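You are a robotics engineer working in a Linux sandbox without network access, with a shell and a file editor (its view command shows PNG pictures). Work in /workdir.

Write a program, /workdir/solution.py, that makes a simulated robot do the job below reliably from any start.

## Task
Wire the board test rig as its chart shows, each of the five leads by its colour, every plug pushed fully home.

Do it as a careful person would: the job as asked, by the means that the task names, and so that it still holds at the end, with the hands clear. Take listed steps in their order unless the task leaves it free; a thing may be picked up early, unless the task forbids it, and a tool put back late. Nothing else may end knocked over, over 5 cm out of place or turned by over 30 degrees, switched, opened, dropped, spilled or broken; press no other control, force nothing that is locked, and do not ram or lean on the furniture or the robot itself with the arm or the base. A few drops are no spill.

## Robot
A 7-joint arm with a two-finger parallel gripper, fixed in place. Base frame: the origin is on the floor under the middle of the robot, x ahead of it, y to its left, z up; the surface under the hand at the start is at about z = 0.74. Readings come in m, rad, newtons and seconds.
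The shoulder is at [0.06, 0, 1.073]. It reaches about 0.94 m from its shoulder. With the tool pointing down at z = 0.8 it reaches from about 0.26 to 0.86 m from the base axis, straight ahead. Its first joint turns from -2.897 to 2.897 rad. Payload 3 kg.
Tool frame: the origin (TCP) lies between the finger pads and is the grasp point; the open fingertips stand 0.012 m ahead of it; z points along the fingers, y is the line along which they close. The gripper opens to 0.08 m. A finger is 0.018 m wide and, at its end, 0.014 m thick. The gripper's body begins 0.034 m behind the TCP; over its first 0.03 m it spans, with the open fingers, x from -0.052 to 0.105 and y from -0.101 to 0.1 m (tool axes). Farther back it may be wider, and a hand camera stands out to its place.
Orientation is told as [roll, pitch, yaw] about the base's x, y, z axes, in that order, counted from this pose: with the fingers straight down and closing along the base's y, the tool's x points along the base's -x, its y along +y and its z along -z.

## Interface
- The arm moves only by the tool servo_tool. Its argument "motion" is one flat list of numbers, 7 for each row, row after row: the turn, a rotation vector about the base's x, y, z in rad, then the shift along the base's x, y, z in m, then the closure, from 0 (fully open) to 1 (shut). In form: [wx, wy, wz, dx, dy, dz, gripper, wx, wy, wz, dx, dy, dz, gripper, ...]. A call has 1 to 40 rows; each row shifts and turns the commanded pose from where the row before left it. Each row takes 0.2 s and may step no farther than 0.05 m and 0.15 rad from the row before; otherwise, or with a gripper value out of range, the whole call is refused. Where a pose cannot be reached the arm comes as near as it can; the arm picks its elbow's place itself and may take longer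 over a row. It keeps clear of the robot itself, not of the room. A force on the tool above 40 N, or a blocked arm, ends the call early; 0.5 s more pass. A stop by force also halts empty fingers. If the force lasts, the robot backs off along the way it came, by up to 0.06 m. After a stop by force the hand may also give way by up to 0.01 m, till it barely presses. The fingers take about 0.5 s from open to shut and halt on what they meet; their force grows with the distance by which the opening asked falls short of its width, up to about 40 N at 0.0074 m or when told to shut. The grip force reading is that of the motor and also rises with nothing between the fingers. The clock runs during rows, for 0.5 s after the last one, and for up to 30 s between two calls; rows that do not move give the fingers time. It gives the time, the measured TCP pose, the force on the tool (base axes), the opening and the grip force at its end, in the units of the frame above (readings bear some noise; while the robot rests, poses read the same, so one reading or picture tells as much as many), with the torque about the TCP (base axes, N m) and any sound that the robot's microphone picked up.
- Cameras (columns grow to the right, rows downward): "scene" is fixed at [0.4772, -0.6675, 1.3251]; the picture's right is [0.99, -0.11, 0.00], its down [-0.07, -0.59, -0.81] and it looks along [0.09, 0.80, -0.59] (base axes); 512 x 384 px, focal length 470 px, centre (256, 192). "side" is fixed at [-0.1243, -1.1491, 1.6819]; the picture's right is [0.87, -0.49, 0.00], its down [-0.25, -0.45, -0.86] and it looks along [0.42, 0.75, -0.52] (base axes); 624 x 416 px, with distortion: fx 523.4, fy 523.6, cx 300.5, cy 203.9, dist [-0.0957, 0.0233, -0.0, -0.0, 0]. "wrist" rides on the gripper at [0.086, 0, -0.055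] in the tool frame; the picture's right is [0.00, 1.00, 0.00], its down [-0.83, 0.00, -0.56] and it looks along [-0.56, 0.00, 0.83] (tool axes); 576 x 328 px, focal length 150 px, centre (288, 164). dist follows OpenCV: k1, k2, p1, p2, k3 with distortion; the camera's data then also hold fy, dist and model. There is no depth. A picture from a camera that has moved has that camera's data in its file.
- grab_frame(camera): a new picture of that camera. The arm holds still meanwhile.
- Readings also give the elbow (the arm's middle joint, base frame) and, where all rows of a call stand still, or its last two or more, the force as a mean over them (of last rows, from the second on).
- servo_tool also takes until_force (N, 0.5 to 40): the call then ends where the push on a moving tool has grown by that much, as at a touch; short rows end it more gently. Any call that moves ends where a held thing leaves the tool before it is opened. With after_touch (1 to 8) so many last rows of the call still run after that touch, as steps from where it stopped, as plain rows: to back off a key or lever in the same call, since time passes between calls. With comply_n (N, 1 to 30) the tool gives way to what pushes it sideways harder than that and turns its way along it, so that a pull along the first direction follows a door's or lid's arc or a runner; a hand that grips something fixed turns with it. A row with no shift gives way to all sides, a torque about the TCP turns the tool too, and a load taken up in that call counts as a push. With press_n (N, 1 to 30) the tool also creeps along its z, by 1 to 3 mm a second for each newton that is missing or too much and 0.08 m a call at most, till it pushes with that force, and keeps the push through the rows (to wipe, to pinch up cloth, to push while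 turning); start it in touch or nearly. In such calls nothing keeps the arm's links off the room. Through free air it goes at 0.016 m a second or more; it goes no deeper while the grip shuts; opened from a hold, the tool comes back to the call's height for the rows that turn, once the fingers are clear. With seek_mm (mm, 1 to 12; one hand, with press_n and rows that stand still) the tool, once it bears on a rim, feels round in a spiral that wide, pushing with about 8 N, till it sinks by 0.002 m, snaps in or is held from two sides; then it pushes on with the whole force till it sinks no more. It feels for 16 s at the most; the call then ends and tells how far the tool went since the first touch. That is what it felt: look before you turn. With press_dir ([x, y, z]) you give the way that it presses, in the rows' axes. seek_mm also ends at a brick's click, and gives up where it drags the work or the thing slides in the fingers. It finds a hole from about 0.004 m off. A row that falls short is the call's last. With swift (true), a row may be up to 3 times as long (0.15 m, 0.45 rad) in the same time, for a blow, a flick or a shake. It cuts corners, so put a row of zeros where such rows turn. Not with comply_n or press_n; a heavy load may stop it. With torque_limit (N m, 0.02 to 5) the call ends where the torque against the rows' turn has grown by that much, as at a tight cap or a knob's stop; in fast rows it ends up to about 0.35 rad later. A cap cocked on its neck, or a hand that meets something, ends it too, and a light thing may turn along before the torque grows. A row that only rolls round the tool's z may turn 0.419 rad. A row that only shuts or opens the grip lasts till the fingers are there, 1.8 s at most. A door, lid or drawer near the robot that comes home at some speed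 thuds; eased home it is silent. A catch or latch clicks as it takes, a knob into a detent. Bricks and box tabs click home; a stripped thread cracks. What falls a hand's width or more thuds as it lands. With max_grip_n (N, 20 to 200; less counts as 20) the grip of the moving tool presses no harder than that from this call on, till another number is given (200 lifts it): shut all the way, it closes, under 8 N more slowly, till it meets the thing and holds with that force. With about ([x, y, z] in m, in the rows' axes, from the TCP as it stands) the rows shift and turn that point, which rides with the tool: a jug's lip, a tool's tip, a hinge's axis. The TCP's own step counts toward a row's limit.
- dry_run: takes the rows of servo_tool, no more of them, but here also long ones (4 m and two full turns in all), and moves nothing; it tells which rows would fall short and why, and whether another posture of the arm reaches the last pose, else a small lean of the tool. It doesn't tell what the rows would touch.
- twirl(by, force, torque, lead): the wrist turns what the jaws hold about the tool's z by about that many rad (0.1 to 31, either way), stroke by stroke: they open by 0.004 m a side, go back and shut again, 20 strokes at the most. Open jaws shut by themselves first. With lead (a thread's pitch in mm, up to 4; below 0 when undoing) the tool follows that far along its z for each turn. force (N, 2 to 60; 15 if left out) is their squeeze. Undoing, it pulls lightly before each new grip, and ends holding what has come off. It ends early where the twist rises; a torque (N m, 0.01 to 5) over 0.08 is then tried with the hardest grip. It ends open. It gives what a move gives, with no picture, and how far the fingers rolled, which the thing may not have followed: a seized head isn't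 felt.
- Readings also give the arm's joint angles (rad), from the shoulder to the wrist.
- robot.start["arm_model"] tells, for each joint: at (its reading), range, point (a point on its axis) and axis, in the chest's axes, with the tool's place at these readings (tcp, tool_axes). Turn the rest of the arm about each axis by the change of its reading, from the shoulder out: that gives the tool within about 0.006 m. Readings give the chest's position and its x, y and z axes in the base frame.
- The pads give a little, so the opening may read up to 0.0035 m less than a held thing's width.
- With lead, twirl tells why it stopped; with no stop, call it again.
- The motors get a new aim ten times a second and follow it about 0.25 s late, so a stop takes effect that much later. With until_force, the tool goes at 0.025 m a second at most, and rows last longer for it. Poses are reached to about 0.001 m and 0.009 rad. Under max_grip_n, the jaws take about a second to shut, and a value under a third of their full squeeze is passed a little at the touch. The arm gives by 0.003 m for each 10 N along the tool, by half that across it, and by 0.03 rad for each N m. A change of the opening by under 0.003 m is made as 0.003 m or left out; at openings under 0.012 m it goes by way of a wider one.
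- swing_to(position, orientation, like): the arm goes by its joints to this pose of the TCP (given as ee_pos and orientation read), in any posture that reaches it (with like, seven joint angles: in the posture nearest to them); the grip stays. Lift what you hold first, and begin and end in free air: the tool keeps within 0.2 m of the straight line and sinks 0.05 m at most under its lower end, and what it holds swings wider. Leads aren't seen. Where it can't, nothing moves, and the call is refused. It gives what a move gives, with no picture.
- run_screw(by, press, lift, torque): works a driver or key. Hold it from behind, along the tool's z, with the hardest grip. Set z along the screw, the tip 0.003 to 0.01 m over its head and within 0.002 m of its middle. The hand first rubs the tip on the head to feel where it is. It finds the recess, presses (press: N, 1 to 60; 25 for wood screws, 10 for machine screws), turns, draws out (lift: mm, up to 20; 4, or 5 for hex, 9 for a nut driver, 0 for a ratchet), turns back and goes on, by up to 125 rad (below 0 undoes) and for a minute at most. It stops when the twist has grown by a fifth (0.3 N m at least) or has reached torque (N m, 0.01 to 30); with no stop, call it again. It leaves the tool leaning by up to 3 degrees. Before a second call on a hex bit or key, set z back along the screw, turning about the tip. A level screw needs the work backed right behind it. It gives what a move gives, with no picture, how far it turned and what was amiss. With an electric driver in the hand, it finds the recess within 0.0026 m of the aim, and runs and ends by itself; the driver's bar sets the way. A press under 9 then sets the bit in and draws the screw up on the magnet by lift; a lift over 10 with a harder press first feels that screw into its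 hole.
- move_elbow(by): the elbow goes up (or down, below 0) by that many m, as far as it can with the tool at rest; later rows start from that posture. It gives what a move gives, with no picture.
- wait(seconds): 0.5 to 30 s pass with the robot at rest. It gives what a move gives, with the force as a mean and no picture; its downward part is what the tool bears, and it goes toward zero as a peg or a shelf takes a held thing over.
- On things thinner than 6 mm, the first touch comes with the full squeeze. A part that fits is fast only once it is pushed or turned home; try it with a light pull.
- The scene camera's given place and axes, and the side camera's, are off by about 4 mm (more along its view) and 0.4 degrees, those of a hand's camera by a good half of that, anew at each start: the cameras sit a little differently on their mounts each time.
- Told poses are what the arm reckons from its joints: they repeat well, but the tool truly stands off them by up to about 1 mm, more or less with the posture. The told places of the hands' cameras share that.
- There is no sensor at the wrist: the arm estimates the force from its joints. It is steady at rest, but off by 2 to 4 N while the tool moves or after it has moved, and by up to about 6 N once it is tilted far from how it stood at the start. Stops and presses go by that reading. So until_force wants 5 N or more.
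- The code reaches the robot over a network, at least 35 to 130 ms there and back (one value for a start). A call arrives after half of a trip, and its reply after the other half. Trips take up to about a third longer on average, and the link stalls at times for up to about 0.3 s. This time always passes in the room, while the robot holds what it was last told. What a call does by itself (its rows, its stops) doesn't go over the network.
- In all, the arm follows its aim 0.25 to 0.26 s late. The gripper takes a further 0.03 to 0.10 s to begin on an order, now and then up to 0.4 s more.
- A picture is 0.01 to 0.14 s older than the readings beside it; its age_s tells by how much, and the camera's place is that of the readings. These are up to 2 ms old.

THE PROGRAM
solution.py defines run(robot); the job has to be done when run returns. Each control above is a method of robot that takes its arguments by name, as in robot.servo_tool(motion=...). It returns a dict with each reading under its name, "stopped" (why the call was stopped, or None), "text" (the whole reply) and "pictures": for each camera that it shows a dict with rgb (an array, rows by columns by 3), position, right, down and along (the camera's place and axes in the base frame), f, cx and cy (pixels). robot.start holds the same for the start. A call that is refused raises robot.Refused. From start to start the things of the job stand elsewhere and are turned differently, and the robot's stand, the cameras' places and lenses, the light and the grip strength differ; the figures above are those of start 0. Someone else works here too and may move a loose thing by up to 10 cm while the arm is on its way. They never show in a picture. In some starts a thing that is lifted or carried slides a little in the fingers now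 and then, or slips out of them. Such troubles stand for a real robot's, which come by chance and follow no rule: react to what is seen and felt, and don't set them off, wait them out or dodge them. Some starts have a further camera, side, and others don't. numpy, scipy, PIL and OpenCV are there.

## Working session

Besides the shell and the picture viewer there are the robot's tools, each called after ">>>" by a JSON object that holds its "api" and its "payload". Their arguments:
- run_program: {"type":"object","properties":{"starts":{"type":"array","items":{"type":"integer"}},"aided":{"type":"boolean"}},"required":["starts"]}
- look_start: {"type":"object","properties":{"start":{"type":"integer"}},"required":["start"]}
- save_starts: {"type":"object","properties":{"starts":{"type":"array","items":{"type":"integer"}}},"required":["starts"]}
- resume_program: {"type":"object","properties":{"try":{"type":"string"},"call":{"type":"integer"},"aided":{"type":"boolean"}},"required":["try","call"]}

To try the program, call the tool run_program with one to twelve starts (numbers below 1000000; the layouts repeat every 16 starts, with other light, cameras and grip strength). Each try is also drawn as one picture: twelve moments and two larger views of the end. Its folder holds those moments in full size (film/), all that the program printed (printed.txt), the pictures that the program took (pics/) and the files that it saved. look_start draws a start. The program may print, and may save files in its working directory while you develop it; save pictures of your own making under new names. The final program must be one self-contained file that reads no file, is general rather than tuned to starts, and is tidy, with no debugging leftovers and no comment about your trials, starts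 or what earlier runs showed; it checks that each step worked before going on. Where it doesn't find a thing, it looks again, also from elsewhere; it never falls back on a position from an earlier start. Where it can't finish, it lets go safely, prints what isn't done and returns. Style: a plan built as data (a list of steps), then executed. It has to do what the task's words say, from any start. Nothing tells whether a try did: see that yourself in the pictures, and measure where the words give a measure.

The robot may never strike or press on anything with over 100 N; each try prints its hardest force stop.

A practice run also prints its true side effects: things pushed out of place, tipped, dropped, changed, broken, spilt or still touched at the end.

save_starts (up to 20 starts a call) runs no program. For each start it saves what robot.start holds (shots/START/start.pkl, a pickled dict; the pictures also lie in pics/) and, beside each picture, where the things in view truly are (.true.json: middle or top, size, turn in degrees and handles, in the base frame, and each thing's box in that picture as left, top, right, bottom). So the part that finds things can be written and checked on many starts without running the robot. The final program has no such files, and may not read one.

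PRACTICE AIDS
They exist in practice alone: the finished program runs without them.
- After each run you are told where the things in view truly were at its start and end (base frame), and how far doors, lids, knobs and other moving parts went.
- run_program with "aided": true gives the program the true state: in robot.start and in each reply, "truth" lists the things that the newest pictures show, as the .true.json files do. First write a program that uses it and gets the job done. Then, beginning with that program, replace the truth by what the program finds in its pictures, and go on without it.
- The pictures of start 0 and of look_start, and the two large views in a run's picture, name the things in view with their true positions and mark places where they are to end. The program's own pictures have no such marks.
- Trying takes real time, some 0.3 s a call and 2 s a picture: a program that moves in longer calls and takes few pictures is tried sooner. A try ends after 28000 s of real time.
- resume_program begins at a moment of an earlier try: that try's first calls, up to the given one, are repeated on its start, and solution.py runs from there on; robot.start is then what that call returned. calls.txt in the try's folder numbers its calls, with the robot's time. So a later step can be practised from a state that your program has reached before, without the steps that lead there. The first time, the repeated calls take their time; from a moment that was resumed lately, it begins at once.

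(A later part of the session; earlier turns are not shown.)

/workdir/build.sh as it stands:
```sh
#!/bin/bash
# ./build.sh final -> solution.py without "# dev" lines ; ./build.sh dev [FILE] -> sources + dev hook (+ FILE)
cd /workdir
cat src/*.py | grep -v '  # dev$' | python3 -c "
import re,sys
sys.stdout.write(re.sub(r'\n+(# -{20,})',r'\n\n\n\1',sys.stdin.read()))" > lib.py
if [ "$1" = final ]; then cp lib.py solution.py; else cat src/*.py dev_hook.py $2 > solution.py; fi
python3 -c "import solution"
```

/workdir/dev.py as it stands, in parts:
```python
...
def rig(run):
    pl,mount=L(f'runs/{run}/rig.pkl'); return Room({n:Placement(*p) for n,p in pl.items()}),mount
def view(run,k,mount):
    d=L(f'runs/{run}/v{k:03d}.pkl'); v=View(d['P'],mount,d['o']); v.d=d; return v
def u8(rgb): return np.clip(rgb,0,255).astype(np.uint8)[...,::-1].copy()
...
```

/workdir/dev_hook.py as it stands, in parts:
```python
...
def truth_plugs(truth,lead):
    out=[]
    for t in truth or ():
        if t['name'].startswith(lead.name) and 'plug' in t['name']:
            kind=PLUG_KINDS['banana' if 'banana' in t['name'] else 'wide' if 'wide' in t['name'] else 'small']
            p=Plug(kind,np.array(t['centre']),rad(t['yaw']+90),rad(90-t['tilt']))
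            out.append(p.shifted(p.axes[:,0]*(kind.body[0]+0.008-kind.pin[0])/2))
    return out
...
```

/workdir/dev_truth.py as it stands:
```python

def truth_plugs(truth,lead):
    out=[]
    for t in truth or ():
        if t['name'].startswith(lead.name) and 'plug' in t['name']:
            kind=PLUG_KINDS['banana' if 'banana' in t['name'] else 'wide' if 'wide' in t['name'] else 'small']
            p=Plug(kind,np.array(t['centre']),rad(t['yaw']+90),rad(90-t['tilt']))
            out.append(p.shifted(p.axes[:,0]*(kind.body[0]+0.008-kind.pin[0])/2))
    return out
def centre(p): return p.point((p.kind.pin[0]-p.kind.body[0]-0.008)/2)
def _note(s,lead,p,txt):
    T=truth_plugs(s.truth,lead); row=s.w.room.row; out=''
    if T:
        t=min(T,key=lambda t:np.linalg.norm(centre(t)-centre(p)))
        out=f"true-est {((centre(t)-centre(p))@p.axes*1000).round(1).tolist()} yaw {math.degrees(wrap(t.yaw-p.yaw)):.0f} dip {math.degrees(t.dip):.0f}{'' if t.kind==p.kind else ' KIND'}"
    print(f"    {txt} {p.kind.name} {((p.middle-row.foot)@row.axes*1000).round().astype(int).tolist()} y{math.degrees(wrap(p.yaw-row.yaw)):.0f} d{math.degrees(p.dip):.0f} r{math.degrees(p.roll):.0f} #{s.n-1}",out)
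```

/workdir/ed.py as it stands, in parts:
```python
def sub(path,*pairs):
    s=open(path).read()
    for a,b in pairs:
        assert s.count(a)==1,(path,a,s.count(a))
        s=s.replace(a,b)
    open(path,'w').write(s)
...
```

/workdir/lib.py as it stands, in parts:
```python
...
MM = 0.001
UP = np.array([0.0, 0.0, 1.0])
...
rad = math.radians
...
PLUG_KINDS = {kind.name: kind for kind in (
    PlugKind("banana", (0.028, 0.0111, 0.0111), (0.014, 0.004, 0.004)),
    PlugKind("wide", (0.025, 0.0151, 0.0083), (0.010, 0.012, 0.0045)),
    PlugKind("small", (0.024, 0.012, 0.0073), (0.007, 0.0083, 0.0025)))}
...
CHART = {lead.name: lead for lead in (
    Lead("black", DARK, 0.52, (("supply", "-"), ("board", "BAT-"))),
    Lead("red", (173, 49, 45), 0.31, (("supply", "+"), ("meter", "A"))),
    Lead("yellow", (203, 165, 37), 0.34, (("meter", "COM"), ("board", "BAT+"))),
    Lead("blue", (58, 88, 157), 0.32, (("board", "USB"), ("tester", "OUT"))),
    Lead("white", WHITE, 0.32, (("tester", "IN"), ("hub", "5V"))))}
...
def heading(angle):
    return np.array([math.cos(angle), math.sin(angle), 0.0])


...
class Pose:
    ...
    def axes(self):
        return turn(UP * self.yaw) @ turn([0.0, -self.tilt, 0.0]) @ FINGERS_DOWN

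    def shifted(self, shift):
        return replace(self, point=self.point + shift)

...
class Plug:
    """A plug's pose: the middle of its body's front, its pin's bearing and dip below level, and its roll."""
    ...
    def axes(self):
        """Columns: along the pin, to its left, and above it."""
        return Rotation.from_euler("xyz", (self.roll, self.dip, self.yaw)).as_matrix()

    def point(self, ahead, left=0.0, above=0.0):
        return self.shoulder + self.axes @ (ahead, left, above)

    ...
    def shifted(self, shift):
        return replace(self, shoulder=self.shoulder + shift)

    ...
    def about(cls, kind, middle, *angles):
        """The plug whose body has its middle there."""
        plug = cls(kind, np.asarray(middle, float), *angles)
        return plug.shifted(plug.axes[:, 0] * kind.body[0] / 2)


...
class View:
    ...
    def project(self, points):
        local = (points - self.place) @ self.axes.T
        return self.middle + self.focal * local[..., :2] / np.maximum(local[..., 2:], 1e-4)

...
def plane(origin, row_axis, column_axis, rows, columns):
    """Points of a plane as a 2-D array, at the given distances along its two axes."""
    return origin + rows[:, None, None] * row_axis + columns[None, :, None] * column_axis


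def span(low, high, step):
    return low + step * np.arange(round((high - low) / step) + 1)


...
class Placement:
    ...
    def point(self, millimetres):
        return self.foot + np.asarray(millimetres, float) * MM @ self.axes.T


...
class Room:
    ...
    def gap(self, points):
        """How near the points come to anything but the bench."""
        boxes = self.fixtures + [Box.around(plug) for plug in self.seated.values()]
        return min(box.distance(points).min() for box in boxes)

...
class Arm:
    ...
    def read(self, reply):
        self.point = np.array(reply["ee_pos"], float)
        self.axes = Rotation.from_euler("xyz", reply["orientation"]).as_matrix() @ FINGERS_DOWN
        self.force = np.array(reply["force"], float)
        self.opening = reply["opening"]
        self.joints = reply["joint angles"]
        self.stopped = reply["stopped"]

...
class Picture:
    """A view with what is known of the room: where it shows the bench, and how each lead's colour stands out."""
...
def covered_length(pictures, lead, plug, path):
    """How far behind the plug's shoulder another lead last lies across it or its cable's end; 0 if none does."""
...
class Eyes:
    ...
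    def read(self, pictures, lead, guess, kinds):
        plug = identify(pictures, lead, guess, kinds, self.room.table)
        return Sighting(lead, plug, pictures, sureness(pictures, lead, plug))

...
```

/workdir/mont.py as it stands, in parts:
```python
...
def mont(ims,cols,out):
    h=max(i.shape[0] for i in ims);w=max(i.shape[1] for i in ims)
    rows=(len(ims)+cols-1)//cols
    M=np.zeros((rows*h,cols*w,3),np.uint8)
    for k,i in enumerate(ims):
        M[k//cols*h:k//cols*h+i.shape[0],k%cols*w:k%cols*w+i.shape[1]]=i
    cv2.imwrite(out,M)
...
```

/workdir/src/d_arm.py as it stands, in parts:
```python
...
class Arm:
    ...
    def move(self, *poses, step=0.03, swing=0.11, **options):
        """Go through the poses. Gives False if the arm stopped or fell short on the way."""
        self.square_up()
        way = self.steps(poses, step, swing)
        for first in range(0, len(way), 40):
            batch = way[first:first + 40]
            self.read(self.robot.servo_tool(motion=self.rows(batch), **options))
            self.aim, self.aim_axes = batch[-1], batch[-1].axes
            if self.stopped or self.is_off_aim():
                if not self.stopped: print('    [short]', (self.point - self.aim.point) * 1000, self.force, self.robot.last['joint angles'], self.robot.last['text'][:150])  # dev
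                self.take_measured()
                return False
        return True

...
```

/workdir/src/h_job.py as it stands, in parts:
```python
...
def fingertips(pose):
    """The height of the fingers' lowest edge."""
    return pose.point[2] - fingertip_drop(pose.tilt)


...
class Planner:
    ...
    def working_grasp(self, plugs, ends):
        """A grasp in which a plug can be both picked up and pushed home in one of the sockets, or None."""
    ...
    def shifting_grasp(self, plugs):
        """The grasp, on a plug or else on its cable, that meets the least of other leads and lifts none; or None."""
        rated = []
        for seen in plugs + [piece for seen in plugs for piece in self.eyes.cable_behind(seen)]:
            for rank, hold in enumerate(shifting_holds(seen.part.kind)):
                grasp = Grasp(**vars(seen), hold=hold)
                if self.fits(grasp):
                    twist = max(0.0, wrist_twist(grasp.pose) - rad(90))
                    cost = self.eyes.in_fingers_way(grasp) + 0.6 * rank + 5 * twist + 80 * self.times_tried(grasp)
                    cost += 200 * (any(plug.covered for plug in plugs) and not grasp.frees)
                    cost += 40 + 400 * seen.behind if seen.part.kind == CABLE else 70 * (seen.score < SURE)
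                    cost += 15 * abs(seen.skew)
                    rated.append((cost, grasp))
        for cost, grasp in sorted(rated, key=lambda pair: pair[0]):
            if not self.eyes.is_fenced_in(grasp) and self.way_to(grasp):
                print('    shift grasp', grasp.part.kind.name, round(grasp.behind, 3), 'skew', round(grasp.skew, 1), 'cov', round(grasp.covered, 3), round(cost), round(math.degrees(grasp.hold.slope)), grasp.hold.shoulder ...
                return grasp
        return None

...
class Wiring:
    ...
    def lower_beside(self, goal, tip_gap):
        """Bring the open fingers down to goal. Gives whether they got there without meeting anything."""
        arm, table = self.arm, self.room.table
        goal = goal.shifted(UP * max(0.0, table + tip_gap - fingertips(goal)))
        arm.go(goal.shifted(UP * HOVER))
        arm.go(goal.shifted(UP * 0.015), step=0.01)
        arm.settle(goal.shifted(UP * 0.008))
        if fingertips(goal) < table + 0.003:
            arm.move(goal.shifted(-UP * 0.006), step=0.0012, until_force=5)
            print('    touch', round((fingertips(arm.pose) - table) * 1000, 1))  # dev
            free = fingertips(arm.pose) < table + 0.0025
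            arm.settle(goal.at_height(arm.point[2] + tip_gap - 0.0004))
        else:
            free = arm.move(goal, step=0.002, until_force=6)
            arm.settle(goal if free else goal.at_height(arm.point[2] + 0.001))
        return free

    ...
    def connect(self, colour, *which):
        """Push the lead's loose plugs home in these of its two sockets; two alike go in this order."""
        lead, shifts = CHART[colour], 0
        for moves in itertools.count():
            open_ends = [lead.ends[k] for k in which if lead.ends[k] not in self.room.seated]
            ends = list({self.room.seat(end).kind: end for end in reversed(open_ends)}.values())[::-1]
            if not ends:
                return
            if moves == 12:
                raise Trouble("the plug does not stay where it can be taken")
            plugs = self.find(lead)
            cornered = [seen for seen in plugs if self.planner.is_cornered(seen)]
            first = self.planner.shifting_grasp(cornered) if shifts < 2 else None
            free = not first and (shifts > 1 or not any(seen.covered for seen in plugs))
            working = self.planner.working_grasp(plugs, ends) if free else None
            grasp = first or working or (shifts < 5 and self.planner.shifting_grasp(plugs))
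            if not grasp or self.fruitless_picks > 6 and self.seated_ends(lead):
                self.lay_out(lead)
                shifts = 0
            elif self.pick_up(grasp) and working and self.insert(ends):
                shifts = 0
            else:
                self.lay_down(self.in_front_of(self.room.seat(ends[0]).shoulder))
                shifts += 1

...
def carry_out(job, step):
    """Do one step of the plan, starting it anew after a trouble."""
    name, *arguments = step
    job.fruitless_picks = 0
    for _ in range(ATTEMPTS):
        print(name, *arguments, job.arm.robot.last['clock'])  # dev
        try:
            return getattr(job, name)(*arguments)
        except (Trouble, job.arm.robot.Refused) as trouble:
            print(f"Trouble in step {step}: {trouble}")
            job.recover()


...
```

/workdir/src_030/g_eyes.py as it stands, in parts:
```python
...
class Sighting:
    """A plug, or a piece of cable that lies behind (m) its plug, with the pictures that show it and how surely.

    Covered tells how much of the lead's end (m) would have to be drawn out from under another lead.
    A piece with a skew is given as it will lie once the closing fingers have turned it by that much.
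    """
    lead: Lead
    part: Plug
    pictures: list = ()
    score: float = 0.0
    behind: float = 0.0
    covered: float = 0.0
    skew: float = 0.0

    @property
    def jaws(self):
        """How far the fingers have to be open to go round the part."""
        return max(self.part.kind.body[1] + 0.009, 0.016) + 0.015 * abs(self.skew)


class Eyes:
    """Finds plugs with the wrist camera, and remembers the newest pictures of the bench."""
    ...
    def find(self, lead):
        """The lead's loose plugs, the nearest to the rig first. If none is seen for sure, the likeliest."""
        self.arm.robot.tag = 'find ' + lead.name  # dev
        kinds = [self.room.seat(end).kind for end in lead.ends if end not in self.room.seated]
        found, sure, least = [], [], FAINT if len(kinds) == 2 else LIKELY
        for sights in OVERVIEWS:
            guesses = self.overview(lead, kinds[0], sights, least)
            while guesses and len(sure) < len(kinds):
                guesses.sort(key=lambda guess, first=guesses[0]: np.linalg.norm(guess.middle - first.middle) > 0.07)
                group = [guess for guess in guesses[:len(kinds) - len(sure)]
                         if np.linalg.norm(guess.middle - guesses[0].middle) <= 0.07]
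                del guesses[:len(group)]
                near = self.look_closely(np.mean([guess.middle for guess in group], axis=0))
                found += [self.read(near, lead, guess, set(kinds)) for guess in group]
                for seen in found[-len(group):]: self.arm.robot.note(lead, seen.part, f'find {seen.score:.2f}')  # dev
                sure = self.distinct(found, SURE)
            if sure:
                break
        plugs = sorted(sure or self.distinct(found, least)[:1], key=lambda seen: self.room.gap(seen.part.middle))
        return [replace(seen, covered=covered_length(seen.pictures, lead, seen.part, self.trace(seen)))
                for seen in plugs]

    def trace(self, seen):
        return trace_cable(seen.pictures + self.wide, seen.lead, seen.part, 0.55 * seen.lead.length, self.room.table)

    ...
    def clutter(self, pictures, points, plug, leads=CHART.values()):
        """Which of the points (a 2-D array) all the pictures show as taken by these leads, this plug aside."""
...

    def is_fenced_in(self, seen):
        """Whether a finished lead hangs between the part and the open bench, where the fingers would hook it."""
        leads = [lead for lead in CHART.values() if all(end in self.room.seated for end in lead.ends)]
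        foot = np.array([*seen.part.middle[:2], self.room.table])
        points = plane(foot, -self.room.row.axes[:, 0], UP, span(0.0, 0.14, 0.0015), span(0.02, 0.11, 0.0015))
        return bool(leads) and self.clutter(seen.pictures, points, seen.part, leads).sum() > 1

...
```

```bash
cd /workdir && cat dev.py | head -60; python3 - <<'E'
from ed import sub
sub('src/g_eyes.py',
('''    def is_fenced_in(self, seen):
''','''    def own_strand_at(self, seen):
        """How many square millimetres of the plug's own lead lie round its front half."""
        plug = seen.part
        (length, width, height), pin = plug.kind.body, plug.kind.pin[0]
        whole = replace(plug.shifted(plug.axes[:, 0] * pin), kind=replace(plug.kind, body=(length + pin, width, height)))
        ahead, beside = span(-0.7 * length, pin + 0.006, MM), span(-width / 2 - 0.009, width / 2 + 0.009, MM)
        planes = (plane(plug.shoulder + UP * rise, plug.axes[:, 0], heading(plug.yaw + math.pi / 2), ahead, beside)
                  for rise in (-0.003, 0.002, 0.007))
        return max(int(self.clutter(seen.pictures, points, whole, [seen.lead]).sum()) for points in planes)

    def is_fenced_in(self, seen):
'''))
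E
./build.sh dev
cat > t_own.py <<'E'
from dev import *
import sys,re,glob
from multiprocessing import Pool
def test(run):
    out=[]
    room,mount=rig(run); eyes=Eyes(None,room); row=room.row; lead=None
    for l in open(f'runs/{run}/printed.txt'):
        m=re.match(r'    find (\S+) (\w+) \[(.*?)\] y(\S+) d(\S+) r(\S+) #(\d+)',l)
        if not m or float(m[1])<0.5: continue
        k=int(m[7]); vs=[view(run,j,mount) for j in (k-2,k-1,k)]
        lead=CHART[vs[-1].d['tag'].split()[1]]
        p=Plug.about(PLUG_KINDS[m[2]],row.point([float(x) for x in m[3].split(',')]),row.yaw+rad(float(m[4])),rad(float(m[5])),rad(float(m[6])))
        out.append((eyes.own_strand_at(Sighting(lead,p,[Picture(v,room) for v in vs])),run,k,lead.name,m[1],m[3]))
    return out
if __name__=='__main__':
    runs=[r.split('/')[1] for r in sorted(glob.glob('runs/02[578]*')+glob.glob('runs/035*'))]
    R=sum(Pool(4).map(test,runs),[])
    a=np.array([r[0] for r in R]); print(len(a),[(t,int((a>t).sum())) for t in (0,3,6,10,15,20,30)])
    for r in sorted(R,reverse=True)[:45]: print(r)
E
time python3 t_own.py
```

```text
from tools import *
import lib, glob, math
from lib import *
def rig(run):
    pl,mount=L(f'runs/{run}/rig.pkl'); return Room({n:Placement(*p) for n,p in pl.items()}),mount
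def view(run,k,mount):
    d=L(f'runs/{run}/v{k:03d}.pkl'); v=View(d['P'],mount,d['o']); v.d=d; return v
def u8(rgb): return np.clip(rgb,0,255).astype(np.uint8)[...,::-1].copy()
import time
exec(open('dev_truth.py').read().split('def run')[0].split('\n',1)[1] if False else open('dev_truth.py').read())
def tags(run):
    out={}
    for f in sorted(glob.glob(f'runs/{run}/v*.pkl')): out.setdefault(L(f)['tag'],[]).append(int(f[-7:-4]))
    return out
def err(p,T):
    t=min(T,key=lambda t:np.linalg.norm(t.middle-p.middle))
    c=lambda q:q.point((q.kind.pin[0]-q.kind.body[0])/2)
    return t,((p.shoulder-t.shoulder)@t.axes*1000).round(1),round(math.degrees(wrap(p.yaw-t.yaw)),1)
def draw(im,v,p,col=(0,255,0),s=1,o=(0,0)):
    L_,w,h=p.kind.body
    for z in (h/2,):
        q=np.array([p.point(a,b,z) for a,b in ((0,-w/2),(0,w/2),(-L_,w/2),(-L_,-w/2))])
        cv2.polylines(im,[(((v.project(q)-o+0.5)*s-0.5)*16).astype(np.int32)],True,col,1,cv2.LINE_AA,4)
    cv2.polylines(im,[(((v.project(np.array([p.point(0),p.point(p.kind.pin[0])]))-o+0.5)*s-0.5)*16).astype(np.int32)],False,col,1,cv2.LINE_AA,4)
def groups(run,prefix):
    out=[];last=None
    for f in sorted(glob.glob(f'runs/{run}/v*.pkl')):
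        t=L(f)['tag']
        if t.startswith(prefix):
            if t!=last: out.append((t.split()[1],[]))
            out[-1][1].append(int(f[-7:-4]))
        last=t
    return out
def seats_true(room,truth):
    out={}
    for lead in CHART.values():
        for t in truth_plugs(truth,lead.name and lead):
            for end in lead.ends:
                s=room.seat(end)
                if np.linalg.norm(centre(t)-centre(s))<0.008:
                    out[end]=(lead,room.seat(end,wrap(4*(t.yaw-s.yaw))/4) if s.dip>0 else s,(centre(s)-centre(t))@s.axes[:,0])
    return out
540 [(0, 47), (3, 44), (6, 39), (10, 37), (15, 30), (20, 28), (30, 22)]
(152, '028_start86', 128, 'white', '0.66', '-135, -411, 4')
(152, '028_start86', 128, 'white', '0.66', '-135, -411, 4')
(143, '027_start66', 97, 'yellow', '0.74', '-144, -29, 5')
(126, '025_start73', 74, 'red', '0.63', '-217, 156, 5')
(119, '027_start66', 97, 'yellow', '0.79', '-160, -23, 5')
(106, '025_start79', 160, 'blue', '0.54', '-95, -328, 9')
(95, '027_start68', 110, 'white', '0.51', '-112, -336, 8')
(76, '027_start68', 110, 'white', '0.80', '-116, -336, 4')
(75, '027_start89', 168, 'white', '0.50', '-239, -367, 11')
(64, '025_start79', 86, 'yellow', '0.73', '-101, -168, 8')
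(63, '035_start116', 117, 'white', '0.82', '-117, -335, 4')
(63, '027_start89', 154, 'white', '0.52', '-240, -367, 11')
(50, '027_start75', 45, 'black', '0.60', '-27, -2, 6')
(48, '027_start75', 56, 'black', '0.60', '-28, -2, 6')
(47, '027_start89', 165, 'white', '0.81', '-243, -363, 4')
(47, '027_start89', 151, 'white', '0.79', '-242, -363, 4')
(45, '025_start79', 179, 'blue', '0.68', '-96, -326, 8')
(39, '027_start75', 237, 'black', '0.50', '-28, -2, 9')
(38, '025_start73', 45, 'red', '0.60', '-172, 151, 5')
(37, '025_start73', 56, 'red', '0.59', '-186, 163, 9')
(37, '025_start73', 56, 'red', '0.58', '-172, 151, 5')
(35, '025_start73', 45, 'red', '0.61', '-186, 163, 9')
(25, '025_start73', 304, 'red', '0.74', '-110, -25, 10')
(23, '035_start124', 190, 'white', '0.76', '-179, -330, 14')
(23, '025_start73', 383, 'red', '0.84', '-89, -55, 12')
(23, '025_start73', 210, 'black', '0.78', '-124, 80, 5')
(22, '035_start124', 148, 'white', '0.72', '-179, -330, 14')
(21, '035_start124', 47, 'black', '0.69', '-138, -89, 6')
(17, '025_start73', 312, 'red', '0.74', '-110, -25, 10')
(17, '025_start73', 297, 'red', '0.72', '-109, -24, 10')
(13, '035_start124', 176, 'white', '0.63', '-177, -330, 13')
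(13, '035_start108', 47, 'black', '0.75', '-137, -89, 5')
(13, '027_start75', 222, 'black', '0.65', '-28, -1, 6')
(12, '035_start108', 221, 'black', '0.68', '14, 188, 26')
(12, '027_start75', 211, 'black', '0.65', '-28, -1, 6')
(12, '027_start75', 76, 'black', '0.63', '-28, -2, 6')
(11, '025_start73', 375, 'red', '0.84', '-93, -29, 13')
(10, '025_start79', 160, 'blue', '0.66', '-73, -329, 4')
(7, '027_start75', 65, 'black', '0.64', '-28, -2, 6')
(6, '035_start108', 140, 'white', '0.92', '-118, -299, 3')
(6, '025_start73', 367, 'red', '0.89', '-148, 4, 5')
(5, '035_start108', 214, 'black', '0.80', '16, 188, 27')
(5, '025_start79', 179, 'blue', '0.74', '-73, -329, 4')
(4, '028_start78', 161, 'white', '0.94', '-152, -317, 4')
(3, '028_start78', 161, 'white', '0.94', '-175, -326, 4')
real	0m50.143s
user	1m34.806s
sys	0m2.043s
```

```bash
cd /workdir && python3 - <<'E'
from dev import *
C=[('028_start86',127,(-135,-411,4)),('027_start66',96,(-150,-26,5)),('025_start73',73,(-217,156,5)),('025_start79',159,(-95,-328,9)),('027_start68',109,(-116,-336,4)),('025_start79',85,(-101,-168,8)),('035_start116',116,(-117,-335,4)),('027_start89',150,(-242,-363,4)),('027_start75',44,(-27,-2,6)),('025_start73',44,(-172,151,5)),('025_start73',303,(-110,-25,10)),('035_start124',189,(-179,-330,14)),('025_start73',209,(-124,80,5)),('035_start108',46,(-137,-89,5)),('035_start108',139,(-118,-299,3))]
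ims=[]
for run,k,p in C:
    room,mount=rig(run); v=view(run,k,mount); c=v.project(room.row.point(p)).astype(int)
    im=cv2.copyMakeBorder(u8(v.rgb),60,60,60,60,0)[c[1]+15:c[1]+105,c[0]+5:c[0]+115]; im=up(im,3); cv2.putText(im,f'{run[4:]} {k}',(3,18),0,0.6,(0,255,0),2); cv2.circle(im,(165,135),3,(255,0,255),-1); ims.append(im)
mont(ims,5,'v/m.png')
E
```

```text
(no output)
```

View /workdir/v/m.png

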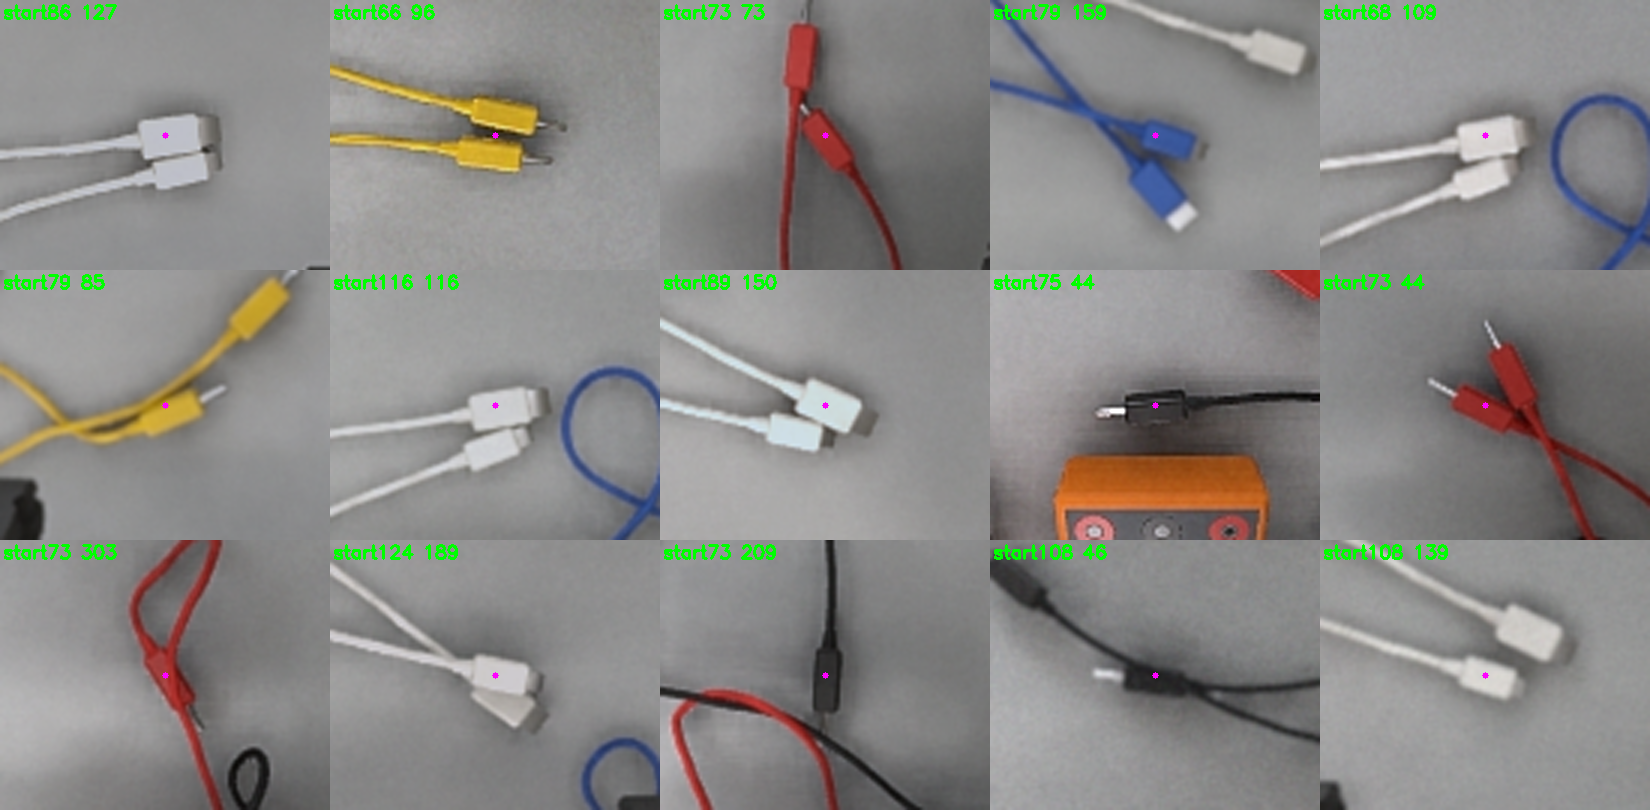

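```bash
cd /workdir && python3 - <<'E'
from ed import sub
sub('src/g_eyes.py',
('''    def own_strand_at(self, seen):
        """How many square millimetres of the plug's own lead lie round its front half."""
        plug = seen.part
        (length, width, height), pin = plug.kind.body, plug.kind.pin[0]
        whole = replace(plug.shifted(plug.axes[:, 0] * pin), kind=replace(plug.kind, body=(length + pin, width, height)))
''','''    def is_tangled(self, seen):
        """Whether more of the plug's own lead lies round its front, and might be lifted with it."""
        plug = seen.part
        (length, width, height), pin = plug.kind.body, plug.kind.pin[0]
        whole = replace(plug, shoulder=plug.point(pin), kind=replace(plug.kind, body=(length + pin, width, height)))
'''),
('''        return max(int(self.clutter(seen.pictures, points, whole, [seen.lead]).sum()) for points in planes)
''','''        return any(self.clutter(seen.pictures, points, whole, [seen.lead]).sum() > 9 for points in planes)
'''),
('''    covered: float = 0.0
''','''    covered: float = 0.0
    tangled: bool = False
'''),
('''        return [replace(seen, covered=covered_length(seen.pictures, lead, seen.part, self.trace(seen)))
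                for seen in plugs]
''','''        return [replace(seen, covered=covered_length(seen.pictures, lead, seen.part, self.trace(seen)),
                        tangled=self.is_tangled(seen)) for seen in plugs]
'''))
sub('src/h_job.py',
('''                    cost += 15 * abs(seen.skew)
''','''                    cost += 15 * abs(seen.skew) + 30 * seen.tangled - 100 * min(self.room.gap(seen.part.middle), 0.12)
'''),
('''            working = self.planner.working_grasp(plugs, ends) if free else None
''','''            single = [seen for seen in plugs if shifts > 3 or not seen.tangled]
            if len(single) < len(plugs): print('    TANGLED')  # dev
            working = self.planner.working_grasp(single, ends) if free else None
'''),
('''            arm.move(goal.shifted(-UP * 0.006), step=0.0012, until_force=5)
            print('    touch', round((fingertips(arm.pose) - table) * 1000, 1))  # dev
            free = fingertips(arm.pose) < table + 0.0025
''','''            for _ in range(2):
                arm.move(goal.shifted(-UP * 0.006), step=0.0012, until_force=5)
                print('    touch', round((fingertips(arm.pose) - table) * 1000, 1))  # dev
                free = fingertips(arm.pose) < table + 0.0025
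                if free:
                    break
'''))
sub('src/d_arm.py',("self.robot.last['text'][:150])","self.robot.last['text'][:14].strip())"))
E
./build.sh dev; grep -v "touch\|look " runs/035_start120/printed.txt | cut -c1-150 | sed 's/true-est.*yaw/ yaw/' | sed -n '3,22p;/^connect blue/,/^connect white/p'; grep -v "touch\|look " runs/035_start122/printed.txt | cut -c1-150 | sed 's/true-est.*yaw/ yaw/' | sed -n '/^connect yellow/,/^draw_out white/p'
```

```text
connect black 0 93.1
    find 0.78 banana [-74, -119, 6] y-94 d0 r0 #25  yaw 0 dip 0
    find 0.81 banana [-32, -122, 6] y-93 d0 r0 #25  yaw -1 dip 0
    shift grasp banana 0.0 skew 0.0 cov 0.0 8 0 [14.    0.   10.95]
    hover 0.75 banana [-32, -122, 6] y-93 d0 r0 #26  yaw -1 dip 0
    grip 0.0114 25.1
    aside [-180.   30.    6.] 0
    find 0.78 banana [-194, 13, 9] y-132 d1 r-31 #33  yaw 4 dip 4
    find 0.45 banana [-144, 63, 6] y40 d0 r0 #33  yaw -167 dip 4
    find 0.81 banana [-69, -83, 6] y-98 d0 r0 #36  yaw 0 dip 0
    shift grasp cable 0.128 skew -0.8 cov 0.105 142 180 [-8.   0.   7.1]
Trouble in step ('connect', 'black', 0): the fingers did not get down beside the plug
connect black 0 247.5
    find 0.76 banana [-195, 13, 8] y-132 d2 r-28 #43  yaw 4 dip 4
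    find 0.80 banana [-70, -83, 6] y-98 d0 r0 #46  yaw 0 dip 0
      try False 0 0
      try False 0 0
      try True 0 0
    hover 0.81 banana [-195, 13, 8] y-132 d2 r-28 #47  yaw 4 dip 4
    grip 0.0115 25.5
connect blue 0 1 979.6
    find 0.94 small [-11, -359, 4] y73 d0 r0 #128  yaw 0 dip 0
    find 0.96 wide [-52, -348, 4] y74 d0 r0 #128  yaw -1 dip 0
      try True 0 0
    hover 0.94 small [-11, -359, 4] y73 d0 r0 #129  yaw 0 dip 0
    grip 0.012 24.9
    aside [-120. -300.    4.] 0
    find 0.96 wide [-50, -342, 7] y49 d3 r5 #136  yaw -0 dip 4
    find 0.95 small [-119, -304, 4] y87 d0 r0 #139  yaw -1 dip 3
      try True 0 0
    hover 0.96 wide [-50, -342, 7] y49 d3 r5 #140  yaw -0 dip 4
    grip 0.0154 24.8
    in hand 0.0154 OUT sw -0 wide [-19, -303, 13] y0 d0 r0 #141  yaw 1 dip 2
    push 10.3:1 8.7:3 7.0:9 5.1:13 1.0:9 0.3:15 0.1:23 | side [-0.2 -0.8] [3. 6.]
    push 0.1:9 -0.1:17 -0.5:25 -0.6:26 | side [-0.2 -0.9] [5. 7.]
    find 0.95 small [-120, -238, 4] y116 d0 r0 #148  yaw 1 dip 0
      try True 0 0
    hover 0.95 small [-120, -238, 4] y116 d0 r0 #149  yaw 1 dip 0
    [stop] 1187.4 stopped in row 9: the force on the tool passed its limit at  [2.6, -0.4, 1.4] [0.5466, -0.2008, 0.7527]
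    grip 0.012 24.8
    in hand 0.012 USB sw -0 small [-25, -202, 13] y0 d0 r0 #150  yaw 1 dip 0
    push 7.8:0 6.3:7 4.5:13 0.5:11 0.4:19 0.4:22 | side [-0.1 -0.6] [2. 4.]
    push 0.5:8 0.3:15 -0.7:21 -1.8:24 -2.7:27 | side [-0.1 -1.3] [2. 5.]
    push -0.1:8 -0.4:16 -1.4:22 -2.0:26 -2.1:28 | side [-0.  -0.7] [3. 8.]
    push -0.1:9 -0.4:18 -0.7:23 -1.1:29 | side [-0.  -0.9] [4. 9.]
connect white 0 1 1242.3
connect yellow 1 0 489.6
    find 0.95 banana [-99, -166, 5] y51 d0 r0 #76  yaw -1 dip 0
    find 0.95 banana [-131, -139, 5] y51 d0 r0 #76  yaw -0 dip 0
      try True 0 0
    hover 0.95 banana [-99, -166, 5] y51 d0 r0 #77  yaw -1 dip 0
    grip 0.0113 36.2
    in hand 0.0113 BAT+ sw -0 banana [26, -112, 71] y180 d90 r0 #78  yaw -1 dip 89
    push 14.1:1 12.8:4 10.1:4 6.5:4 5.6:9 4.5:12 0.0:10 -0.1:15 -0.1:21 -0.2:23 | side [ 0.8 -0.3] [2. 2.]
    push -0.1:6 -0.2:11 -0.2:17 -0.2:23 -0.3:27 | side [0.2 0.3] [2. 6.]
    find 0.91 banana [-20, -157, 15] y170 d30 r-15 #85  yaw 18 dip 28
    shift grasp banana 0.0 skew 0.0 cov 0.0 1 0 [14.    0.    7.65]
    hover 0.89 banana [-20, -157, 15] y170 d30 r-15 #86  yaw 18 dip 28
    grip 0.0154 36.3
    aside [-210.  -90.    6.] 0
    find 0.95 banana [-71, -94, 17] y135 d35 r10 #93  yaw 47 dip 30
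      try True 0 0
    hover 0.95 banana [-71, -94, 17] y135 d35 r10 #94  yaw 54 dip 24
    grip 0.0108 36.2
    in hand 0.0108 COM sw 45 banana [17, -1, 80] y-135 d90 r0 #95  yaw 89 dip 75
    push 13.3:0 11.6:2 11.3:7 10.8:10 10.1:16 9.6:18 9.3:21 9.0:22 | side [ 0.  -2.7] [ 1. -2.]
    push 14.5:1 11.3:0 10.7:5 10.5:8 9.8:13 9.4:17 8.9:20 8.3:22 | side [ 0.2 -2.6] [-2. -3.]
    push 14.6:0 11.7:1 11.6:6 11.2:11 10.8:16 10.5:19 9.9:21 | side [-0.3 -3.3] [-1. -3.]
    push 14.0:0 11.0:0 9.8:5 9.5:9 9.0:12 8.5:17 8.0:20 7.1:20 6.6:21 6.4:20 5.7:21 | side [-0.5 -4.1] [-2. -7.]
Trouble in step ('connect', 'yellow', 1, 0): the plug is not in its socket
connect yellow 1 0 765.3
    find 0.88 banana [11, 12, 45] y142 d4 r-4 #102  yaw -0 dip 0
    shift grasp cable 0.073 skew -0.8 cov 0.0 81 180 [-8.   0.   7.1]
    grip 0.0 27.9
Trouble in step ('connect', 'yellow', 1, 0): the fingers closed on nothing
connect yellow 1 0 818.6
    find 0.91 banana [2, 1, 44] y113 d-3 r13 #109  yaw -1 dip 0
    shift grasp banana 0.0 skew 0.0 cov 0.0 7 180 [-14.     0.    10.95]
    hover 0.88 banana [2, 1, 44] y113 d-3 r13 #110  yaw -1 dip 0
    grip 0.011 35.6
    aside [-210.  -30.    6.] 30
    find 0.97 banana [-138, -43, 14] y147 d26 r-19 #117  yaw -45 dip 26
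      try True 0 0
    hover 0.98 banana [-138, -43, 14] y147 d26 r-19 #118  yaw -45 dip 26
    grip 0.0115 35.9
    in hand 0.0113 COM sw 45 banana [18, 0, 80] y-135 d90 r0 #119  yaw -88 dip 88
    push 13.7:-0 11.5:2 9.4:4 6.2:5 4.9:8 4.2:12 0.4:10 -0.6:15 -0.6:20 -0.7:22 | side [0.6 0.4] [-2.  4.]
    push 0.0:6 -0.1:12 -0.2:18 -0.3:24 -0.3:27 | side [0.7 0.2] [-4.  6.]
draw_out white 0.11 (-190, -340, 0) 967.6
```

```bash
cd /workdir && python3 - <<'E'
from dev import *
def ts(run,a,b,col='yellow'):
    room,mount=rig(run); row=room.row; print(run)
    for k in range(a,b+1):
        d=L(f'runs/{run}/v{k:03d}.pkl'); T=[t for t in truth_plugs(d['truth'],CHART[col]) if t.dip<1.2 or d['tag'].startswith('hand')]
        print(' ',k,d['tag'],round(d['t']),[(((t.middle-row.foot)@row.axes*1000).round().astype(int).tolist(),round(math.degrees(t.dip))) for t in T])
ts('035_start122',79,95); ts('035_start122',111,119); ts('031_start106',84,92)
E
grep -h "in hand.*banana" runs/02[3-8]*/printed.txt runs/03[15]*/printed.txt | awk '{e=$NF; if ($4=="-"||$4=="+") e=(e<0?-e:e); else e=90-e; print $4, e}' | sort | python3 -c "
import sys,collections
D=collections.defaultdict(list)
for l in sys.stdin:
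    a,b=l.split(); D[a].append(float(b))
for k,v in D.items(): print(k,len(v),sorted(v)[-12:])"
```

```text
035_start122
  79 find yellow 585 [([-21, -156, 14], 28)]
  80 find yellow 589 [([-21, -156, 14], 28)]
  81 find yellow 592 [([-21, -156, 14], 28)]
  82 find yellow 596 [([-21, -156, 14], 28)]
  83 find yellow 603 [([-21, -156, 14], 28)]
  84 find yellow 607 [([-21, -156, 14], 28)]
  85 find yellow 611 [([-21, -156, 14], 28)]
  86 hover yellow 618 [([-21, -156, 14], 28)]
  87 find yellow 648 [([-70, -91, 12], 22)]
  88 find yellow 651 [([-70, -91, 12], 22)]
  89 find yellow 655 [([-70, -91, 12], 22)]
  90 find yellow 658 [([-70, -91, 12], 22)]
  91 find yellow 666 [([-70, -91, 12], 22)]
  92 find yellow 670 [([-69, -91, 12], 24)]
  93 find yellow 674 [([-68, -91, 14], 30)]
  94 hover yellow 680 [([-68, -92, 12], 24)]
  95 hand yellow 700 [([20, 3, 79], 75), ([25, -112, 42], 90)]
035_start122
  111 find yellow 890 [([-140, -44, 13], 26)]
  112 find yellow 894 [([-140, -44, 13], 26)]
  113 find yellow 897 [([-140, -44, 13], 26)]
  114 find yellow 901 [([-140, -44, 13], 26)]
  115 find yellow 909 [([-140, -44, 13], 26)]
  116 find yellow 913 [([-140, -44, 13], 26)]
  117 find yellow 917 [([-140, -44, 13], 26)]
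  118 hover yellow 923 [([-140, -44, 13], 26)]
  119 hand yellow 943 [([18, 0, 80], 88), ([25, -112, 42], 90)]
031_start106
  84 find yellow 639 [([-131, -100, 13], 25)]
  85 find yellow 642 [([-131, -100, 13], 25)]
  86 find yellow 646 [([-131, -100, 13], 25)]
  87 find yellow 649 [([-131, -100, 13], 25)]
  88 find yellow 656 [([-131, -100, 13], 25)]
  89 find yellow 660 [([-131, -99, 13], 25)]
  90 find yellow 664 [([-131, -99, 13], 25)]
  91 hover yellow 670 [([-131, -99, 13], 25)]
  92 hand yellow 692 [([17, 1, 80], 83), ([25, -111, 42], 90)]
+ 39 [1.0, 1.0, 1.0, 1.0, 2.0, 3.0, 3.0, 4.0, 4.0, 4.0, 7.0, 8.0]
- 40 [1.0, 1.0, 1.0, 1.0, 1.0, 1.0, 1.0, 1.0, 1.0, 2.0, 3.0, 5.0]
A 36 [1.0, 1.0, 1.0, 1.0, 1.0, 1.0, 2.0, 2.0, 2.0, 3.0, 3.0, 3.0]
BAT+ 35 [1.0, 1.0, 1.0, 1.0, 1.0, 2.0, 2.0, 3.0, 4.0, 5.0, 9.0, 9.0]
BAT- 32 [2.0, 2.0, 3.0, 3.0, 4.0, 4.0, 4.0, 4.0, 5.0, 6.0, 7.0, 8.0]
COM 33 [4.0, 5.0, 5.0, 6.0, 6.0, 6.0, 6.0, 6.0, 7.0, 7.0, 7.0, 15.0]
```

```bash
cd /workdir && python3 - <<'E'
import glob,re
R=[]
for f in sorted(glob.glob('runs/0[23]*/printed.txt')):
    r=f.split('/')[1]
    if r<'023': continue
    L=open(f).read().split('\n')
    for i,l in enumerate(L):
        if 'in hand' in l and 'true-est' in l:
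            h=next(k for k in range(i,0,-1) if 'hover' in L[k])
            m=re.search(r' d(-?\d+) r(-?\d+) .*true-est (\[.*\]) yaw \S+ dip (\S+)',L[h])
            if not m: continue
            n=re.search(r'true-est (\[.*\]) yaw \S+ dip (\S+)',l); w=l.split()
            j=i+1
            while L[j].startswith('    push'): j+=1
            if abs(int(m[1]))>3 or (abs(float(n[2]))>3 and abs(float(n[2]))<87): R.append((int(m[1]),r[4:],w[3],w[2],'true',m[4],'roll',m[2],m[3],'hand',n[2],n[1],'pushes',j-i-1,L[j][-20:] if L[j].startswith('Tr') else ''))
for x in sorted(R): print(*x)
E
```

```text
-8 start73 + 0.0115 true -4 roll -13 [0.7, -0.4, 0.9] hand 4 [-0.0, 0.4, -1.6] pushes 13 
0 start120 + 0.0114 true 0 roll 0 [0.5, -0.3, 0.5] hand -4 [0.6, 0.2, 1.1] pushes 2 
0 start15 BAT+ 0.0114 true 0 roll 0 [1.1, 1.2, -0.0] hand 81 [1.3, 0.8, 1.8] pushes 10 
0 start35 USB 0.0121 true 0 roll 0 [1.1, 0.7, 0.3] hand -4 [0.7, 0.6, -0.1] pushes 2 
0 start51 BAT+ 0.0116 true 0 roll 0 [0.8, 0.2, 0.8] hand 81 [1.2, -0.3, 2.3] pushes 18 e plug did not go in
0 start56 BAT- 0.0113 true 0 roll 0 [0.6, 0.6, 0.3] hand 86 [0.3, -0.2, 0.8] pushes 4 
0 start57 + 0.0116 true 0 roll 0 [0.4, -0.7, 0.6] hand -4 [0.4, -0.2, 1.2] pushes 2 
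0 start64 BAT- 0.0113 true -9 roll 0 [1.4, 0.0, 2.2] hand 82 [0.7, 0.1, 2.4] pushes 18 e plug did not go in
0 start66 BAT- 0.0113 true 0 roll 0 [1.0, -0.2, -0.2] hand 86 [0.5, 0.2, 1.5] pushes 2 
0 start70 + 0.0112 true 0 roll 0 [1.6, -0.4, 0.4] hand -7 [2.1, -0.0, -1.4] pushes 18 e plug did not go in
0 start70 BAT+ 0.0115 true 0 roll 0 [1.3, 0.3, 0.4] hand 85 [1.0, -0.5, 0.9] pushes 4 
0 start73 + 0.0115 true 0 roll 0 [-0.0, -0.1, 0.9] hand -8 [-2.3, 0.3, 5.2] pushes 18 e plug did not go in
0 start75 - 0.0113 true 0 roll 0 [1.3, -0.9, 0.2] hand -5 [-0.2, 0.7, 1.8] pushes 5 
0 start89 BAT- 0.0112 true -2 roll 0 [0.4, -0.1, 1.5] hand 84 [0.3, -0.4, 1.6] pushes 4 
3 start48 BAT- 0.0112 true 3 roll 6 [0.9, -0.4, 0.8] hand 86 [0.7, -0.5, 1.0] pushes 4 
4 start70 A 0.0112 true 3 roll -26 [1.7, 0.9, -0.4] hand 89 [1.8, -0.4, -2.0] pushes 4 
4 start79 OUT 0.0151 true 5 roll 0 [-0.1, -1.2, -0.7] hand 5 [-0.7, -0.3, 2.0] pushes 2 
6 start108 BAT- 0.0113 true 5 roll -2 [0.9, -0.3, 1.6] hand 86 [0.9, -0.6, 1.0] pushes 4 
7 start78 A 0.0113 true 6 roll -7 [0.7, 0.9, -0.2] hand 88 [-0.2, 1.0, -1.0] pushes 2 
8 start51 BAT+ 0.0116 true 7 roll 4 [-0.1, -0.7, -0.7] hand 86 [0.5, 0.1, -0.4] pushes 2 
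10 start75 A 0.0113 true 8 roll -3 [-0.5, 0.5, 0.4] hand 88 [0.6, -0.4, 1.3] pushes 2 
10 start86 - 0.0112 true 8 roll -2 [0.3, -0.1, 0.8] hand -3 [0.2, -0.1, 2.0] pushes 3 
12 start120 COM 0.0112 true 11 roll 21 [0.6, 0.0, -0.2] hand 83 [1.3, -0.5, -2.7] pushes 3 
12 start24 COM 0.0114 true 10 roll 21 [0.2, -0.5, -0.5] hand 87 [0.9, 0.5, -0.7] pushes 2 
12 start73 + 0.0115 true 9 roll 3 [0.4, -0.2, 0.5] hand -3 [0.7, 0.6, 0.3] pushes 2 
13 start106 COM 0.0112 true 11 roll 3 [0.9, -0.7, 0.5] hand 85 [0.5, -0.1, -0.1] pushes 3 
13 start35 COM 0.011 true 11 roll 8 [0.4, 0.4, 0.6] hand 84 [0.7, -0.9, -1.8] pushes 3 
13 start48 COM 0.0112 true 11 roll 4 [0.6, 0.5, 0.9] hand 84 [0.6, -0.4, -1.7] pushes 3 
13 start51 COM 0.0112 true 11 roll 6 [-0.2, -0.1, 0.6] hand 88 [-0.3, 0.2, -0.8] pushes 2 
13 start56 COM 0.0111 true 11 roll 19 [0.5, -0.2, 0.0] hand 84 [0.2, -0.4, -2.2] pushes 3 
13 start64 BAT- 0.0113 true 12 roll -10 [1.0, -0.3, 1.2] hand 88 [0.6, 0.2, 0.5] pushes 2 
13 start77 COM 0.0115 true 10 roll 8 [1.0, 0.3, 0.9] hand 87 [0.4, -0.1, 0.4] pushes 2 
13 start86 COM 0.011 true 11 roll 9 [0.7, 0.1, 0.7] hand 88 [0.0, -0.5, -2.1] pushes 3 
14 start108 COM 0.0146 true 11 roll 8 [0.6, 0.2, 0.4] hand 87 [-0.1, -0.3, -0.1] pushes 2 
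14 start124 COM 0.0113 true 11 roll 9 [0.7, -0.7, 0.9] hand 84 [0.8, 0.4, -0.8] pushes 3 
14 start29 COM 0.015 true 11 roll 9 [0.1, 0.5, -0.1] hand 86 [1.6, 2.3, 1.7] pushes 6 is not in its socket
14 start49 COM 0.0112 true 12 roll 7 [-0.1, 0.3, 0.1] hand 86 [1.0, 0.4, -1.1] pushes 3 
14 start57 COM 0.0112 true 12 roll 7 [0.2, -0.9, 0.7] hand 86 [-0.2, 0.7, -2.3] pushes 3 
14 start61 COM 0.0111 true 11 roll 10 [0.1, 0.7, 0.6] hand 88 [0.1, -0.3, -3.4] pushes 14 
14 start66 COM 0.0112 true 12 roll 8 [1.2, 0.1, 0.5] hand 88 [1.1, -0.1, -1.5] pushes 3 
14 start70 COM 0.015 true 11 roll 9 [1.0, -0.3, 1.2] hand 87 [0.7, 0.2, 0.7] pushes 2 
14 start73 COM 0.0144 true 11 roll 8 [0.7, -0.3, 0.6] hand 87 [0.2, 0.2, -0.9] pushes 3 
14 start75 COM 0.0111 true 12 roll 9 [-0.2, -0.5, 0.7] hand 83 [0.5, -0.4, -2.4] pushes 3 
14 start78 COM 0.0113 true 11 roll 11 [0.5, 0.1, 1.0] hand 85 [1.1, 0.3, -1.2] pushes 3 
14 start89 COM 0.0143 true 11 roll 7 [0.6, -0.2, 0.7] hand 88 [0.9, 0.2, 0.9] pushes 3 
15 start64 COM 0.0113 true 12 roll 4 [0.6, 0.2, 1.2] hand 89 [0.9, 0.0, -0.9] pushes 4 
15 start91 COM 0.0114 true 12 roll 9 [0.4, 0.1, 1.0] hand 88 [0.7, -0.0, 1.8] pushes 2 
18 start63 COM 0.0112 true 17 roll -1 [0.3, 0.6, -1.2] hand 88 [0.6, 1.3, -0.7] pushes 2 
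19 start64 BAT- 0.0113 true 16 roll -0 [0.4, 0.4, 1.0] hand 83 [1.3, -0.1, 1.9] pushes 18 e plug did not go in
19 start79 COM 0.0112 true 18 roll 1 [0.4, 0.1, 0.3] hand 88 [0.1, -0.4, -0.8] pushes 2 
26 start122 COM 0.0113 true 26 roll -19 [0.5, 0.3, -0.1] hand 88 [-0.0, -0.0, -0.5] pushes 2 
26 start23 BAT- 0.0112 true 18 roll -12 [-0.5, 0.9, 2.5] hand 85 [0.0, 0.2, 2.8] pushes 9 
28 start106 COM 0.0154 true 25 roll -21 [0.6, -1.2, 0.5] hand 83 [-0.3, 0.2, 0.5] pushes 7 is not in its socket
28 start116 COM 0.015 true 26 roll -17 [0.6, 1.1, -0.2] hand 87 [1.3, 0.0, 1.0] pushes 3 
28 start68 COM 0.0146 true 26 roll -15 [0.6, 0.2, 0.7] hand 87 [1.1, -0.2, 1.2] pushes 5 
32 start74 COM 0.015 true 27 roll -23 [0.2, -0.6, -1.6] hand 84 [-1.8, 0.2, 1.3] pushes 2 
35 start122 COM 0.0108 true 24 roll 10 [0.9, -1.6, -4.7] hand 75 [1.3, 0.0, -5.6] pushes 4 is not in its socket
```

```bash
cd /workdir && python3 - <<'E'
from ed import sub
sub('src/h_job.py',
('''        except (Trouble, job.arm.robot.Refused) as trouble:
''','''        except (Trouble, job.arm.robot.Refused, ValueError) as trouble:
'''))
E
./build.sh dev
```

```text
(no output)
```

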